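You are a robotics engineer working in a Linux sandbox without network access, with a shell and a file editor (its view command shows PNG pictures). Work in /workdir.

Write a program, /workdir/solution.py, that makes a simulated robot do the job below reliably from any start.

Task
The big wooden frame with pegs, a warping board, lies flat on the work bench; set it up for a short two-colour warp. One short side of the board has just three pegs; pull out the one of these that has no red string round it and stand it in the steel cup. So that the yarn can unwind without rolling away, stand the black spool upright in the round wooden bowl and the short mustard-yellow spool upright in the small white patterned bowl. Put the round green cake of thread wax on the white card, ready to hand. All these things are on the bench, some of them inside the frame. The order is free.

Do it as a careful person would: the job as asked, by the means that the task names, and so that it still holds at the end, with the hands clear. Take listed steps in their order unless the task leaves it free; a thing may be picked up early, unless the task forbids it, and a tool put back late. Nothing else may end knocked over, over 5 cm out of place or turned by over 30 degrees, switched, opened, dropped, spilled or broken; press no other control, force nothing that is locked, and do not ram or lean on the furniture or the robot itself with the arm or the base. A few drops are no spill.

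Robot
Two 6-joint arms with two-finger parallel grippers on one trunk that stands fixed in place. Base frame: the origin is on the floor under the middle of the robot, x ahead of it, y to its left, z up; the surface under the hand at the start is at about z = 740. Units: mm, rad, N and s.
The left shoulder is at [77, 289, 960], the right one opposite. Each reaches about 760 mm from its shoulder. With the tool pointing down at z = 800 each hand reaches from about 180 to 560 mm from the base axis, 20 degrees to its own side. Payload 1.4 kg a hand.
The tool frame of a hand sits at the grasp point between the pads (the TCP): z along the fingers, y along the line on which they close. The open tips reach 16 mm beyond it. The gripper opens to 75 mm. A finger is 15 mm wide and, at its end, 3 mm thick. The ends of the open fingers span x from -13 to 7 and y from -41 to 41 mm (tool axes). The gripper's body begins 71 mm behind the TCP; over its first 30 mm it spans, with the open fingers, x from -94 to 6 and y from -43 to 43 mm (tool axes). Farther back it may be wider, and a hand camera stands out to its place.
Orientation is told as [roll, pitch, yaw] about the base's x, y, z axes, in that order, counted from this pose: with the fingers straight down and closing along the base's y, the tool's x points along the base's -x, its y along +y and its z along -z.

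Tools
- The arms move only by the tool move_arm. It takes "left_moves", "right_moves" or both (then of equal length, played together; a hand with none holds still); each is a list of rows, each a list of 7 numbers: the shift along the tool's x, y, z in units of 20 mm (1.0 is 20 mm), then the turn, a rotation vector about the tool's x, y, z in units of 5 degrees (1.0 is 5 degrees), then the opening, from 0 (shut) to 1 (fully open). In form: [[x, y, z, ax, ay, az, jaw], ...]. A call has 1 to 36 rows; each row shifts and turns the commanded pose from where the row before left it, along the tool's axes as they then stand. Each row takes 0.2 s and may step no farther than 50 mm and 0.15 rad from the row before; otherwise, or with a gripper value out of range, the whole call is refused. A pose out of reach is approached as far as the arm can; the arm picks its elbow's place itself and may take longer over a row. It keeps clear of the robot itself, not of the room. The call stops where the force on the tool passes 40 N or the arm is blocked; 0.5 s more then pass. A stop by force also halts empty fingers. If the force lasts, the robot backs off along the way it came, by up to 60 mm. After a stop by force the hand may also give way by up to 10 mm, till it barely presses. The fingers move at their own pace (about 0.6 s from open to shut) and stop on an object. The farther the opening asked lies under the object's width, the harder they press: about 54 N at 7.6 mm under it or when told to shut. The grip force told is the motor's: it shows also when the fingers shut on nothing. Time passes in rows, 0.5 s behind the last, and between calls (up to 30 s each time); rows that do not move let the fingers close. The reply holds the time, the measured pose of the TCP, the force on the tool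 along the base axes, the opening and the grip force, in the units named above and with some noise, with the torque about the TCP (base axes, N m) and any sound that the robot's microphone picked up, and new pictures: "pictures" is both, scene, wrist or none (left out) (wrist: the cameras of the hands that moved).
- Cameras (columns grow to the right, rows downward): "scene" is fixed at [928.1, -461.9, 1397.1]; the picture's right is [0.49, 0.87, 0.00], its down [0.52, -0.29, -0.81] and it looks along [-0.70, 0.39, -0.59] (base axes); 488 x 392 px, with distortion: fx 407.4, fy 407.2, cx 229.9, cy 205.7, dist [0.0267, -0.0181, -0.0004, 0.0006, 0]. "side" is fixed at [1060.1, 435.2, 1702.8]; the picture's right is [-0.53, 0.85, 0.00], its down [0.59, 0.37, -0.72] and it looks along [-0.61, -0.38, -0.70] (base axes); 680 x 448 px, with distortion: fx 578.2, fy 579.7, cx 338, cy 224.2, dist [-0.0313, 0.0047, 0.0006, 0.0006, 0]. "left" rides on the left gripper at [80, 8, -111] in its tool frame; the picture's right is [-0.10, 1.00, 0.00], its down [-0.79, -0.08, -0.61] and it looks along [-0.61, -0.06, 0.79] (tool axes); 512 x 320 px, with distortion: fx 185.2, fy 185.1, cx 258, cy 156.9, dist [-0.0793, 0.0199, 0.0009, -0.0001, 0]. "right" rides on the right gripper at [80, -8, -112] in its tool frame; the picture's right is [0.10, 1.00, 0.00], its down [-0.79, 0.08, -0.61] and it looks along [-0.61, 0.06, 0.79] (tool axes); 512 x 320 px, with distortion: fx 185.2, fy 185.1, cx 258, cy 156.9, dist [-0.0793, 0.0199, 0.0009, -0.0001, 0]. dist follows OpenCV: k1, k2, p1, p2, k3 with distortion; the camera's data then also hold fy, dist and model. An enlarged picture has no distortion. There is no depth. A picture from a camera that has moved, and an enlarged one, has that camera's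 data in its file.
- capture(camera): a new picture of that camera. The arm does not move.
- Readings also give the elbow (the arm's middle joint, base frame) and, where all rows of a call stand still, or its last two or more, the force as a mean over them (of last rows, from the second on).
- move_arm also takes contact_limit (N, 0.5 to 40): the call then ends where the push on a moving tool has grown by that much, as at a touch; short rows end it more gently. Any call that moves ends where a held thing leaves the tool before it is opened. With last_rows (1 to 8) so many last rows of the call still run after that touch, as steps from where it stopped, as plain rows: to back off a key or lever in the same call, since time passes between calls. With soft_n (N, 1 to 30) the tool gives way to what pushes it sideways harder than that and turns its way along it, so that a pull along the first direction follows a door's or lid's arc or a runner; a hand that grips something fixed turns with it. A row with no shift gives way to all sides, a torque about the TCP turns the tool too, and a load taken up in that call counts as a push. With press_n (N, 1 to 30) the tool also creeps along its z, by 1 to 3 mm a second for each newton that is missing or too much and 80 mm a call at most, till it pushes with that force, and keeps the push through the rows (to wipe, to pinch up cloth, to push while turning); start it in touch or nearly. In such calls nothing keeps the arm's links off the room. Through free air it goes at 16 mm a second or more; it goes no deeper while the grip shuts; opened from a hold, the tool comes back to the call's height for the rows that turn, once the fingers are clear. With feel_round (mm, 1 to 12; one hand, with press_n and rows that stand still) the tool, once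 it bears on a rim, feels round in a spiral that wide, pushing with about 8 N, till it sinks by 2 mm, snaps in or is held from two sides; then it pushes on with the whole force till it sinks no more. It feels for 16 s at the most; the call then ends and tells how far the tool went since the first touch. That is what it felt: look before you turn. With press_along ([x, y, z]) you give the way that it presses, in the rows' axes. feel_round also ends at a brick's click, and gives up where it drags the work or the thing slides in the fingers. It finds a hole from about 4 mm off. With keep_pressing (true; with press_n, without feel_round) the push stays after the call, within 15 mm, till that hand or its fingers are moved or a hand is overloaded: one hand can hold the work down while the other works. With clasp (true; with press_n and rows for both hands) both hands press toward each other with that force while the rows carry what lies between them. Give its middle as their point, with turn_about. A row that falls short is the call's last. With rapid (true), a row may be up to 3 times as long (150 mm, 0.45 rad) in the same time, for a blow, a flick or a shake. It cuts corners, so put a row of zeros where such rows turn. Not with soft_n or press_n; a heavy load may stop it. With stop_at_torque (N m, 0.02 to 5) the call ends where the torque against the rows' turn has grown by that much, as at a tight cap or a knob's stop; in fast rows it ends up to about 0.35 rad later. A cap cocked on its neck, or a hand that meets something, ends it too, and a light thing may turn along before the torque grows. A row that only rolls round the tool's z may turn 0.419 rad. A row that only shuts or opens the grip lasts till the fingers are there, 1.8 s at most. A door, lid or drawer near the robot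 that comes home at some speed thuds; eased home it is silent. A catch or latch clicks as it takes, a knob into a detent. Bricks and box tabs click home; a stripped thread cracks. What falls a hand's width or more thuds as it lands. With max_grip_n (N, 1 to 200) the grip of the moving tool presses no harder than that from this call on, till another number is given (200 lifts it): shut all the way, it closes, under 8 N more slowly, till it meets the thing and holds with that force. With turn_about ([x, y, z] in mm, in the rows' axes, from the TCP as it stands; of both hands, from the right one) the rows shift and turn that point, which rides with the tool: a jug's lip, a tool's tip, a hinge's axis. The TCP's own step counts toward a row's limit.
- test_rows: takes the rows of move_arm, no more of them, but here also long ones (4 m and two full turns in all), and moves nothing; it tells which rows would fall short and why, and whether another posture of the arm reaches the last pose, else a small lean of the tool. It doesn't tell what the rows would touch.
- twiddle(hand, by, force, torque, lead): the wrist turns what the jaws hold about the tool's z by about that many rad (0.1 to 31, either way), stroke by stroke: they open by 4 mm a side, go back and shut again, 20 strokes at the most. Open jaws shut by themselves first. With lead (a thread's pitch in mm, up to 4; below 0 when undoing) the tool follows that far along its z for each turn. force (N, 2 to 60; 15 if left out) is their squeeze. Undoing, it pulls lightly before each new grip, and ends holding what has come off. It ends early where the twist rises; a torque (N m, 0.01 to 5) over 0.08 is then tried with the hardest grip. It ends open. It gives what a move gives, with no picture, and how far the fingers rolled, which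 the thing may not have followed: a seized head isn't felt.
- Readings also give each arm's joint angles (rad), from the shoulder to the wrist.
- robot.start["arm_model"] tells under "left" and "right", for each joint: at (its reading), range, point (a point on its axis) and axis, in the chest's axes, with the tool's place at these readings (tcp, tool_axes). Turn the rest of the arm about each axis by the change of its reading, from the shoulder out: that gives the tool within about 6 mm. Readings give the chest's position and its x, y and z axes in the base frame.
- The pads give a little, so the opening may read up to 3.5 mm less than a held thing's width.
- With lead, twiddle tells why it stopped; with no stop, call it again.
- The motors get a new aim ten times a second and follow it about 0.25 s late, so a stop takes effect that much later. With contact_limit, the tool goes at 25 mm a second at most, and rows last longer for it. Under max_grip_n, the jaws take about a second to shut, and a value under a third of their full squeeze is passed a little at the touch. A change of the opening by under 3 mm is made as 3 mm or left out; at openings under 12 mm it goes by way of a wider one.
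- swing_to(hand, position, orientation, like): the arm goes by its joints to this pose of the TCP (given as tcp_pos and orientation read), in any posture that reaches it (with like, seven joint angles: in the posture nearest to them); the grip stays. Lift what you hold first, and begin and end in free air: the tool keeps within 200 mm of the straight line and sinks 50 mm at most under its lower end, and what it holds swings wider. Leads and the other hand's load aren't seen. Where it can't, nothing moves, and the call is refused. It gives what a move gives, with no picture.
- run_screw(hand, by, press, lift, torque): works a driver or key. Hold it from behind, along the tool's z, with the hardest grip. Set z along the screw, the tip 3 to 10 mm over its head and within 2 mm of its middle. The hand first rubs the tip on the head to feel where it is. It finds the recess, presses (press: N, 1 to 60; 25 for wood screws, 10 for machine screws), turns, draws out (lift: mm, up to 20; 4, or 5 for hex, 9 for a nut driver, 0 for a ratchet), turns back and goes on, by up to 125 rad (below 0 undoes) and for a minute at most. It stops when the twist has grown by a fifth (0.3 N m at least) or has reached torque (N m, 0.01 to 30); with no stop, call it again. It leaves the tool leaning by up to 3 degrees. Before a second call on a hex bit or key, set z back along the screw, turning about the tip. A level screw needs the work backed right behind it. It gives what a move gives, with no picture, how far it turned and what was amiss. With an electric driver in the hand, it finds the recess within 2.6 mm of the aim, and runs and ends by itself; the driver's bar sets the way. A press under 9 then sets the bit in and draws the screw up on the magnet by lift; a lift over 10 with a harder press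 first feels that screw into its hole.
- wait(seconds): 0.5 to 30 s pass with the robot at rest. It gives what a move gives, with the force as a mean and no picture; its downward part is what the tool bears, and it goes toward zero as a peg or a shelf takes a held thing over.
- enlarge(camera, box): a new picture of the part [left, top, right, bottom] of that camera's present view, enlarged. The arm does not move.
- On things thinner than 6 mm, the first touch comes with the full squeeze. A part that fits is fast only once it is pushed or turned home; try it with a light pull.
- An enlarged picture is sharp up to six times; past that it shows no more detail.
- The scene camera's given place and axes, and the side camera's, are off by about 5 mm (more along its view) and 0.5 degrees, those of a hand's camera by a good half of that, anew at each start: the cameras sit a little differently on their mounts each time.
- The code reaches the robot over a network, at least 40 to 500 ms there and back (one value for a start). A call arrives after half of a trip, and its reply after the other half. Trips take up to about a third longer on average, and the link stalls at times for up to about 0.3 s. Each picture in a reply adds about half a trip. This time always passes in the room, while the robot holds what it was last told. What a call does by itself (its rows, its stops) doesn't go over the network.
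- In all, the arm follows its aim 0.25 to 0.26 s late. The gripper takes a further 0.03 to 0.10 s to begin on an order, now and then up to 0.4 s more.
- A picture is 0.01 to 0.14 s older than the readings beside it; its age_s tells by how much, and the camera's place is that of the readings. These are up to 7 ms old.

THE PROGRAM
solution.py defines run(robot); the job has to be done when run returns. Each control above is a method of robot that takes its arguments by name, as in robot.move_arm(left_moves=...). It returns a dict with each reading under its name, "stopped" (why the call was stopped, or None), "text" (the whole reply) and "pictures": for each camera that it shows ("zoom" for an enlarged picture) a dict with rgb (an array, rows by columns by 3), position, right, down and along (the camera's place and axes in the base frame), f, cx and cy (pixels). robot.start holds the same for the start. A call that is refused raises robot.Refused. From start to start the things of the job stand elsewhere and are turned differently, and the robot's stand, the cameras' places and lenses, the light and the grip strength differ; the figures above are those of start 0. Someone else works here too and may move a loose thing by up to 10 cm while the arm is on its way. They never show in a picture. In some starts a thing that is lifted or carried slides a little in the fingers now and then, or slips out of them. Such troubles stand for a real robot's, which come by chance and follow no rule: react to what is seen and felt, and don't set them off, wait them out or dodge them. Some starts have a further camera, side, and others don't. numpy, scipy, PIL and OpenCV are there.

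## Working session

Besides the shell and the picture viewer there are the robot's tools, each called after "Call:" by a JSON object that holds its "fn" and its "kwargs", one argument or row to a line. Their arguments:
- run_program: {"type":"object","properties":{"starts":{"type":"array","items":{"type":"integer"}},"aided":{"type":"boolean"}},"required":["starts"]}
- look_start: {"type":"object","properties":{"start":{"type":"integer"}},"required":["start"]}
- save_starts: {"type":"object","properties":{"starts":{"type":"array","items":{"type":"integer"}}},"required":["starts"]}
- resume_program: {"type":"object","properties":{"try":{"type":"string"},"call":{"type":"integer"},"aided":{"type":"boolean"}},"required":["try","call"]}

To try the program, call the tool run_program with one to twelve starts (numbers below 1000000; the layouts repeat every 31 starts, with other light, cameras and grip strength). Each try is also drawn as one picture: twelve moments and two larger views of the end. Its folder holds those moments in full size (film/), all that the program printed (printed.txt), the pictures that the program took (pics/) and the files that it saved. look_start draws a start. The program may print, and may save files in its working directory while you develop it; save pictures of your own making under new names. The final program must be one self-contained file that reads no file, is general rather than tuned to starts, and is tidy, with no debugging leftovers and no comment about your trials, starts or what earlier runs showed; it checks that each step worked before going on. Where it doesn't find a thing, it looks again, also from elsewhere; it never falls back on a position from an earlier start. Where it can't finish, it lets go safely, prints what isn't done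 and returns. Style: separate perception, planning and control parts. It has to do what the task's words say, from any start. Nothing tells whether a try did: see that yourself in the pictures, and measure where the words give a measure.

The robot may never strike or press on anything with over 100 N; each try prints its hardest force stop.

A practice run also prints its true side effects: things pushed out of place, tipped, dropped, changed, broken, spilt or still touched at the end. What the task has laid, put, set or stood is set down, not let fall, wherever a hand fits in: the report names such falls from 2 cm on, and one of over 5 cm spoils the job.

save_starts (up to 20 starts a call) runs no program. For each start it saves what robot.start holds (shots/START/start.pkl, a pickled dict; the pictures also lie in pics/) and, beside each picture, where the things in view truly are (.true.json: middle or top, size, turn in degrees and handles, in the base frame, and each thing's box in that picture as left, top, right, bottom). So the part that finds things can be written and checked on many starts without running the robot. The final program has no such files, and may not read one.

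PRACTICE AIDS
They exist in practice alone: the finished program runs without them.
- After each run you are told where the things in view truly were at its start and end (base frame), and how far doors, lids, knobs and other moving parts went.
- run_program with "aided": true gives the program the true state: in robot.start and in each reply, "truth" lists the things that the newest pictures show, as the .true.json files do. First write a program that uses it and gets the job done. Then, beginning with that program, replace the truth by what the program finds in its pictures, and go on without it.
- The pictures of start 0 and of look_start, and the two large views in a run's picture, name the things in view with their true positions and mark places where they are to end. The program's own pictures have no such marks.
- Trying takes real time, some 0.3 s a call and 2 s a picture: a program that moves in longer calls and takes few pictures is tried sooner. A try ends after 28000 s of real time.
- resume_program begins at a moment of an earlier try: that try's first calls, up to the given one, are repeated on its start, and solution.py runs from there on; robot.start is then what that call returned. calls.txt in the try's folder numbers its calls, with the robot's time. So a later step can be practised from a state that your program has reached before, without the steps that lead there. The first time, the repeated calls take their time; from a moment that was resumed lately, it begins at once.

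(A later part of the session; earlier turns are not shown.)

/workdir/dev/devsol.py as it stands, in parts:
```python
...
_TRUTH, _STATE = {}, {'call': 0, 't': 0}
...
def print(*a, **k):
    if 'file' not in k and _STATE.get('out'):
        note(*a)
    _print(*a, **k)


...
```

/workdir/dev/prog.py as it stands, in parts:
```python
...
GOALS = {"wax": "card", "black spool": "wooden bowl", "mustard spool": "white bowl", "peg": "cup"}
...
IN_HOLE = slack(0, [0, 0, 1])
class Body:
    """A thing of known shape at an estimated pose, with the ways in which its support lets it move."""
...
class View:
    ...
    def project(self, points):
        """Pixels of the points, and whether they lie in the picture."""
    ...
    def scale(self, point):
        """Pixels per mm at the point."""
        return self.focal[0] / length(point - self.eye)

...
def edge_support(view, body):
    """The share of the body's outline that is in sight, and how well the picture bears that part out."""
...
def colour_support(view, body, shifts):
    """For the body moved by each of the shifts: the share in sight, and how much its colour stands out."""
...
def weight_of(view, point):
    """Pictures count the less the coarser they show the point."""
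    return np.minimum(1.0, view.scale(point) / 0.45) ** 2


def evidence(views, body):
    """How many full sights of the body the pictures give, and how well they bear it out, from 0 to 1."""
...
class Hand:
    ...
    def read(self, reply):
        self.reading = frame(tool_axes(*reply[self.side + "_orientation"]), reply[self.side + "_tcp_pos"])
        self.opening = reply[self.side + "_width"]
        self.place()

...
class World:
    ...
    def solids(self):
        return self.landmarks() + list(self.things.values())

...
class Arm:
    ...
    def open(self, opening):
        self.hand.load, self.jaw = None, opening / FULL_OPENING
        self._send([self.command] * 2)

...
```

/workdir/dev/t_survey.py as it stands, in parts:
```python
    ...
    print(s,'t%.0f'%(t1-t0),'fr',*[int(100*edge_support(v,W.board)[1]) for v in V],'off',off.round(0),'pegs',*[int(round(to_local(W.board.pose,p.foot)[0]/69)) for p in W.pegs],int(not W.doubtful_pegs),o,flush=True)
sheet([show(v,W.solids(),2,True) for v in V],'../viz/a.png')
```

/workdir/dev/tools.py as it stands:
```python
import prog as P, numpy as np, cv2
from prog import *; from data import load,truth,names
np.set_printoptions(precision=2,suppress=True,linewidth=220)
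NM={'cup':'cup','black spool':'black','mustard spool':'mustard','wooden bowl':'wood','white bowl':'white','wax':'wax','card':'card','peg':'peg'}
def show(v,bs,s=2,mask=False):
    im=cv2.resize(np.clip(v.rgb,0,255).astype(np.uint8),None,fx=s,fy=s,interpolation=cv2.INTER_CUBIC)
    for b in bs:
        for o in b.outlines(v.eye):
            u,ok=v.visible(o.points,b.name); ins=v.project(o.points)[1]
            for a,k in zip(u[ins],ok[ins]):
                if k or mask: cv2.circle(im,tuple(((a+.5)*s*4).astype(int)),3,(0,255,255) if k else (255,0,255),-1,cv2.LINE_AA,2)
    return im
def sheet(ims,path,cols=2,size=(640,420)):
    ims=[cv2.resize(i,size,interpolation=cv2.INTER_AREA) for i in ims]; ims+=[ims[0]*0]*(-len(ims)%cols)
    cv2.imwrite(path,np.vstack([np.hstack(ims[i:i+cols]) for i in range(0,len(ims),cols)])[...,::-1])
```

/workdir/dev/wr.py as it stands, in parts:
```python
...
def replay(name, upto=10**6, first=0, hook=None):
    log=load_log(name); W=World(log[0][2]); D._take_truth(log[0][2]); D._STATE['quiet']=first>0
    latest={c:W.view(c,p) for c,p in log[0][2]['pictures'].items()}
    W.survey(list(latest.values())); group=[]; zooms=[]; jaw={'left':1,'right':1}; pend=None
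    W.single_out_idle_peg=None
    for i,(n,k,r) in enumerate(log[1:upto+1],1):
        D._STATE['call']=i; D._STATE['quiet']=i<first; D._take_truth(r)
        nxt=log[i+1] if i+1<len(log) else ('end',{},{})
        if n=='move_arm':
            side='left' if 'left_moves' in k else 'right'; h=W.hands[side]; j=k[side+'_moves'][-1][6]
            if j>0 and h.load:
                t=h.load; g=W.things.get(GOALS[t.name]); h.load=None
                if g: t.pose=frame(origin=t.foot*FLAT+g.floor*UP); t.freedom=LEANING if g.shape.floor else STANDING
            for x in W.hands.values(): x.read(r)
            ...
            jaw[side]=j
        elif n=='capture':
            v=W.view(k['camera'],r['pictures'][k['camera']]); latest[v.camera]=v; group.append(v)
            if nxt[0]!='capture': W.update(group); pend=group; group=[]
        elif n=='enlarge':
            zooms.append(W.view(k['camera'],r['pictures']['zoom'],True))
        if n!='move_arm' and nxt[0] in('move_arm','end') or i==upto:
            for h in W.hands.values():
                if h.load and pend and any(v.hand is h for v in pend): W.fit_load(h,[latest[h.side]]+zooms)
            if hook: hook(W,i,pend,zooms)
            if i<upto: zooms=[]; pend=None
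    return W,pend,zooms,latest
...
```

```bash
cd /workdir; grep -A30 "transfer ('peg'" runs/013_start5/trace.txt | head -30 | cut -c1-150; grep -A24 "transfer ('black" runs/013_start9/trace.txt | head -24 | cut -c1-150; grep -h -E "redness|pegs|pull|frame moved|UNUSED|MISSING|STOPPED" runs/013_*/trace.txt | cut -c1-100
```

```text
[109 148s] ==== transfer ('peg',)
[111 155s] travel right [ 336.5 -170.3  977.2] h30 t34 off [-0.6  0.2 -1.9]
[112 155s] look right  cpu 0.2  sight car,cup,peg,wax | peg [ 0.   0.  -8.3] tilt 1/2
[114 158s] settle [ 359.3 -158.2  942.6] h30 t34 off [0.6 0.2 0.7] [-0.2 -0.3  0.1] lag [1.3 0.9 4.8]
[115 158s] look right  cpu 0.2  sight car,cup,peg,wax | cup [ 1.1  5.3 -0. ] tilt 0/0 peg [ 0.   0.  -8.2] tilt 1/2
[117 162s] settle [ 380.5 -147.   908.2] h30 t34 off [-0.5 -0.6 -1.2] [-0.1  0.2  0. ] lag [ 0.6 -0.7  2.4]
[118 162s] look right  cpu 0.2  sight car,cup,peg,wax | cup [ 1.3  5.6 -0. ] tilt 0/0 peg [ 0.   0.  -8.4] tilt 1/2
[119 164s] closed 14.1
[119 164s] pull
[130 187s] pulled
[132 187s] frame moved [-0.   0.  -0.  -0.7  0.1 -0.3]
[133 191s] travel right [ 333.1   60.6 1011.4] h52 t35 off [ 0.2 -2.5  0.4]
[134 191s] look right  cpu 0.2  sight bla,car,cup,wax | peg [-1.7  1.3 -7.1] tilt 0/0
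[136 191s] load support 0.68 hold [ 84.1  -1.3 124.9] tilt 0.6 open 14.1 peg [ -1.4  -0.3 -17.3] tilt 0/0
[137 195s] settle [ 362.6   99.5 1021.6] h52 t34 off [-0.7  0.7  1.3] [ 0.3 -0.3 -0.1] lag [-0.5 -1.8  1.7]
[138 195s] look right  cpu 0.2  sight bla | peg [ -1.5   0.4 -17.4] tilt 0/1
[140 195s] look right,scene,side  cpu 0.5  sight bla,car,cup,mus,wax,whi | peg [ -2.1  -0.  -18. ] tilt 0/1
[142 195s] load support 0.83 hold [ 82.6  -1.2 125.9] tilt 1.1 open 14.1 peg [ -1.3   0.5 -18. ] tilt 1/1
[146 204s] settle [359.9  97.3 908.5] h52 t34 off [-0.7 -0.  -2.3] [-0.2  0.1  0. ] lag [-2.3 -0.9 -1.1]
[147 204s] look right  cpu 0.2  sight bla,car,cup,wax | peg [ -1.2  -0.3 -19.1] tilt 0/1
[148 205s] settle [360.6  97.4 908.5] h52 t34 off [-0.6 -0.3 -0.6] [0.1 0.  0.1] lag [-2.9 -1.2 -1.7]
[156 214s] touched [366.8 102.4 730.6]
[159 219s] look right  cpu 0.2  sight bla,car,wax | 
[161 219s] look right,scene,side  cpu 0.9  sight bla,car,cup,mus,wax,whi,woo | 
[162 225s] travel right [254.9 111.  960.2] h-2 t29 off [-0.1 -0.4  1.9]
[165 225s] look right,scene,side  cpu 1.0  sight bla,car,cup,mus,wax,whi,woo | 
[166 229s] travel right [301.7  74.  919.1] h28 t29 off [-0.1  1.3 -3.7]
[169 229s] look right,scene,side  cpu 1.0  sight bla,car,cup,mus,wax,whi,woo | 
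[169 229s] Setback: the peg has not stayed at the cup.
[175 233s] look left,right,scene,side  cpu 4.1 MISSING ['peg'] sight bla,car,cup,mus,wax,whi,woo | 
[51 73s] ==== transfer ('black spool',)
[53 79s] travel left [391.2 213.3 898.6] h-15 t20 off [ 0.2 -1.2 -0.8]
[54 79s] look left  cpu 0.2  sight bla,cup,peg,woo | 
[56 83s] settle [408.2 209.  856.3] h-14 t20 off [-1.4  0.6 -1.7] [0.  0.2 0. ] lag [-0.7 -1.1  3.4]
[57 83s] look left  cpu 0.2  sight bla,cup | 
[60 87s] settle [422.2 205.5 816.9] h-14 t20 off [-0.4  0.3 -1.3] [0.2 0.1 0.1] lag [-2.5  1.5 -1.4]
[61 87s] look left  cpu 0.2  sight bla,cup | 
[63 90s] settle [421.1 205.  816.9] h-14 t20 off [ 1.3 -1.1 -0.2] [ 0.  -0.1  0. ] lag [ 0.4  0.8 -3.7]
[64 92s] closed 46.8
[66 97s] travel left [505.1 147.3 892.6] h-14 t20 off [-3.8  3.5  0.6]
[67 97s] look left  cpu 0.2  sight car,cup,wax,woo | 
[69 97s] load support 0.91 hold [25.6  0.2 72.9] tilt 0.4 open 46.8 black [-2.9  0.8  2.4] tilt 0/1
[71 101s] settle [554.9 134.1 892.3] h-14 t19 off [-0.1  0.6  0.6] [0.1 0.1 0.3] lag [-0.9  2.3  2.3]
[72 101s] look left  cpu 0.2  sight car,wax,woo | 
[74 101s] load support 0.93 hold [25.6  0.1 72.6] tilt 0.3 open 46.8 black [-2.   1.6  2.7] tilt 0/1
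[78 107s] settle [556.9 133.4 838. ] h-14 t19 off [-0.4 -0.5 -3.2] [ 0.1  0.1 -0.1] lag [-1.8 -1.6 -1.8]
[79 107s] look left  cpu 0.2  sight car,wax | black [-4.   1.9  3.2] tilt 0/1
[81 107s] look left,scene,side  cpu 0.4  sight car,mus,peg,wax,whi | black [-4.   1.8  3.3] tilt 0/1
[85 113s] settle [556.2 134.  838. ] h-14 t19 off [-0.1  1.2  0. ] [-0.   0.2  0. ] lag [ -5.2   1.5 -13. ]
[91 120s] touched [560.4 133.3 750. ]
[94 124s] look left  cpu 0.2  sight bla,car,wax | 
[94 124s] ==== transfer ('mustard spool',)
[96 130s] travel left [250. 400. 985.] h0 t0 off [ 3.2 -0.  -1.3]
[97 132s] travel right [ 327.3 -367.3  885. ] h-14 t19 off [ 1.2 -1.6  3.6]
[0 0s] pegs True [1.2 7.5 1.4 1.3 9.1 9.  1.1]
[5 0s] redness [[0.06, 0.04], [1.28, 1.28], [1.31]]
[120 173s] pull
[137 214s] pulled
[139 214s] frame moved [ 0.   0.  -0.  -0.5 -0.1 -0.3]
[0 0s] pegs True [1.1 8.5 1.9 1.5 9.2 9.3 1.1]
[6 0s] redness [[0.04, 0.03], [1.22, 1.1], [1.21, 0.03]]
[119 164s] pull
[130 187s] pulled
[132 187s] frame moved [-0.   0.  -0.  -0.7  0.1 -0.3]
[175 233s] look left,right,scene,side  cpu 4.1 MISSING ['peg'] sight bla,car,cup,mus,wax,whi,woo | 
[0 0s] pegs True [1.1 7.6 0.8 1.2 8.5 8.1 1.4]
[6 0s] redness [[0.08, 0.06], [1.1, 1.11], [0.07, 1.15]]
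[126 172s] pull
[141 204s] pulled
[143 204s] frame moved [ 0.  -0.  -0.1 -0.9 -0.1 -0.7]
[0 0s] pegs True [0.8 8.6 1.1 1.  9.3 9.3 0.8]
[6 0s] redness [[0.09, 0.07], [1.17, 1.2], [1.22, 1.13]]
[136 171s] pull
[149 199s] pulled
[151 199s] frame moved [ 0.  -0.  -0.  -0.9  0.1 -0.6]
[0 0s] pegs True [1.3 6.8 1.2 2.4 8.4 8.5 0.4]
[6 0s] redness [[0.08, 0.05], [1.19, 1.22], [1.23, 0.05]]
[109 153s] pull
[131 204s] pulled
[133 204s] frame moved [ 0.   0.  -0.  -0.6  0.2 -0.6]
[0 0s] pegs True [1.  8.5 1.3 1.7 9.2 9.  1.3]
[6 0s] redness [[0.05, 0.03], [1.01, 0.84], [0.05, 0.03]]
[11 22s] pegs True [1.8 8.3 1.  2.3 9.1 7.6 1.4]
[20 22s] redness [[0.13, 0.05, 0.04], [None, 1.04, 0.84], [1.13, 0.06, 0.03]]
[136 181s] pull
[149 209s] pulled
[151 209s] frame moved [-0.   0.  -0.  -0.5  0.1  0. ]
```

```bash
cd /workdir/dev; export OMP_NUM_THREADS=1; python - <<'EOF'
s=open('wr.py').read()
s=s.replace("    W.single_out_idle_peg=None\n","    W.things['peg']=Body('peg',W.pegs.pop(0).pose,IN_HOLE); W.sought.append('peg')\n")
s=s.replace("if h.load and pend and any(v.hand is h for v in pend): W.fit_load","if h.load and zooms: W.fit_load")
open('wr.py','w').write(s)
EOF
cat > t_y.py <<'EOF'
from wr import *
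ims=[]; calls=eval(sys.argv[2]); name=sys.argv[3]
def hook(W,i,V,Z):
    if i in calls:
        b=W.things.get(name)
        for v in (V or [])+Z:
            if b: print(i,v.camera,np.round(edge_support(v,b),2),np.round(colour_support(v,b,np.zeros((1,3))),2).ravel(),round(weight_of(v,b.middle),2))
            c=v.project(b.middle if b else W.things[GOALS[name]].middle)[0]; r=int(max(130*v.scale(W.things[GOALS[name]].middle),30))
            im=cv2.copyMakeBorder(show(v,W.solids(),3,True),900,900,900,900,cv2.BORDER_CONSTANT); x,y=np.clip(c*3+900,3*r,None).astype(int)
            ims.append(im[y-3*r:y+3*r,x-3*r:x+3*r])
        if b: print(evidence(V,b),b.foot,b.axis*10,D._TRUTH[name]['centre'],D._TRUTH[name]['tilt'])
replay(sys.argv[1],max(calls),9999,hook)
sheet([i for i in ims if i.size],'../viz/a.png',4,(400,400))
EOF
python t_y.py 013_start5 "[161,165,169]" peg
```

```text
161 right [0.61 0.59] [0.54 0.41] 1.0
161 scene [0.34 0.76] [0.17 0.38] 1.0
161 side [0.59 0.59] [ 0.54 -0.3 ] 1.0
(np.float64(0.842041015625), np.float64(0.499031931195621)) [367.35 102.29 744.06] [-0.11  0.07 10.  ] [363.0, 106.0, 832.0] 0
165 right [0.52 0.88] [0.5  0.05] 1.0
165 scene [0.56 0.77] [0.5  0.16] 1.0
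165 side [0.59 0.56] [ 0.54 -0.27] 1.0
(np.float64(0.934814453125), np.float64(0.4170113673968503)) [366.95 102.66 744.  ] [-0.12  0.05 10.  ] [363.0, 106.0, 832.0] 0
169 right [0.52 0.76] [0.5 0.6] 1.0
169 scene [0.56 0.69] [0.5  0.13] 1.0
169 side [0.59 0.57] [ 0.54 -0.3 ] 1.0
(np.float64(0.934814453125), np.float64(0.5100565903122425)) [366.64 103.   743.88] [-0.08  0.04 10.  ] [363.0, 106.0, 832.0] 0
```

View /workdir/viz/a.png

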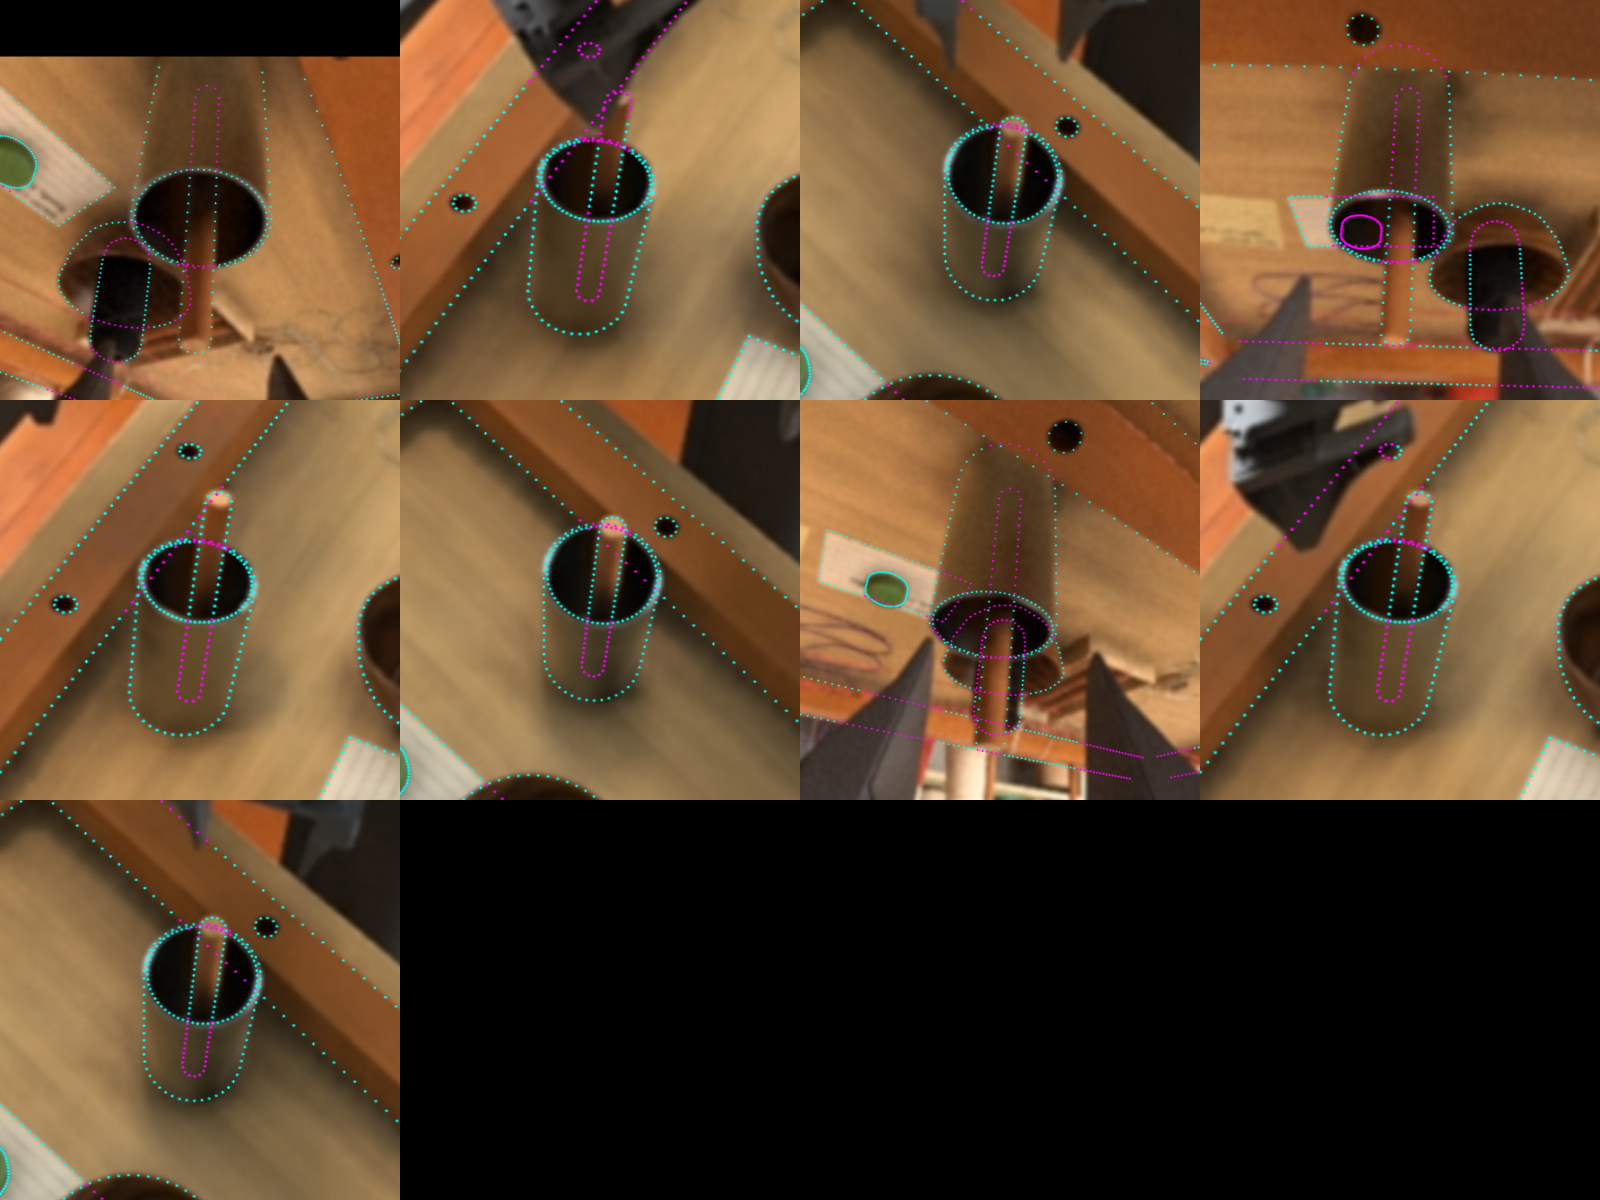

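```bash
cd /workdir; ls; wc -l parts/*.py; cat dev/build.sh; ls runs | tail -20
```

```text
dev
parts
pics
runs
shots
solution.py
start0
viz
  127 parts/0_head.py
  294 parts/1_models.py
  254 parts/2_view.py
  396 parts/3_world.py
  158 parts/4_plan.py
  379 parts/5_control.py
 1608 total
cat /workdir/parts/[0-9]_*.py > /workdir/dev/prog.py
if [ "$1" = final ]; then cp /workdir/dev/prog.py /workdir/solution.py
else python - <<'P'
h=open('/workdir/dev/hooks.py').read().replace("exec(open('/workdir/dev/traces.py').read())",open('/workdir/dev/traces.py').read())
open('/workdir/dev/devsol.py','w').write(open('/workdir/dev/prog.py').read()+h)
P
[ "$1" = dev ] && cp /workdir/dev/devsol.py /workdir/solution.py
fi
true
003_start0
004_start24
005_start0
006_start0
007_start0
007_start115
007_start40
007_start77
008_start0
008_start24
008_start3
009_start24
010_start1
010_start2
013_start4
013_start5
013_start6
013_start7
013_start8
013_start9
```

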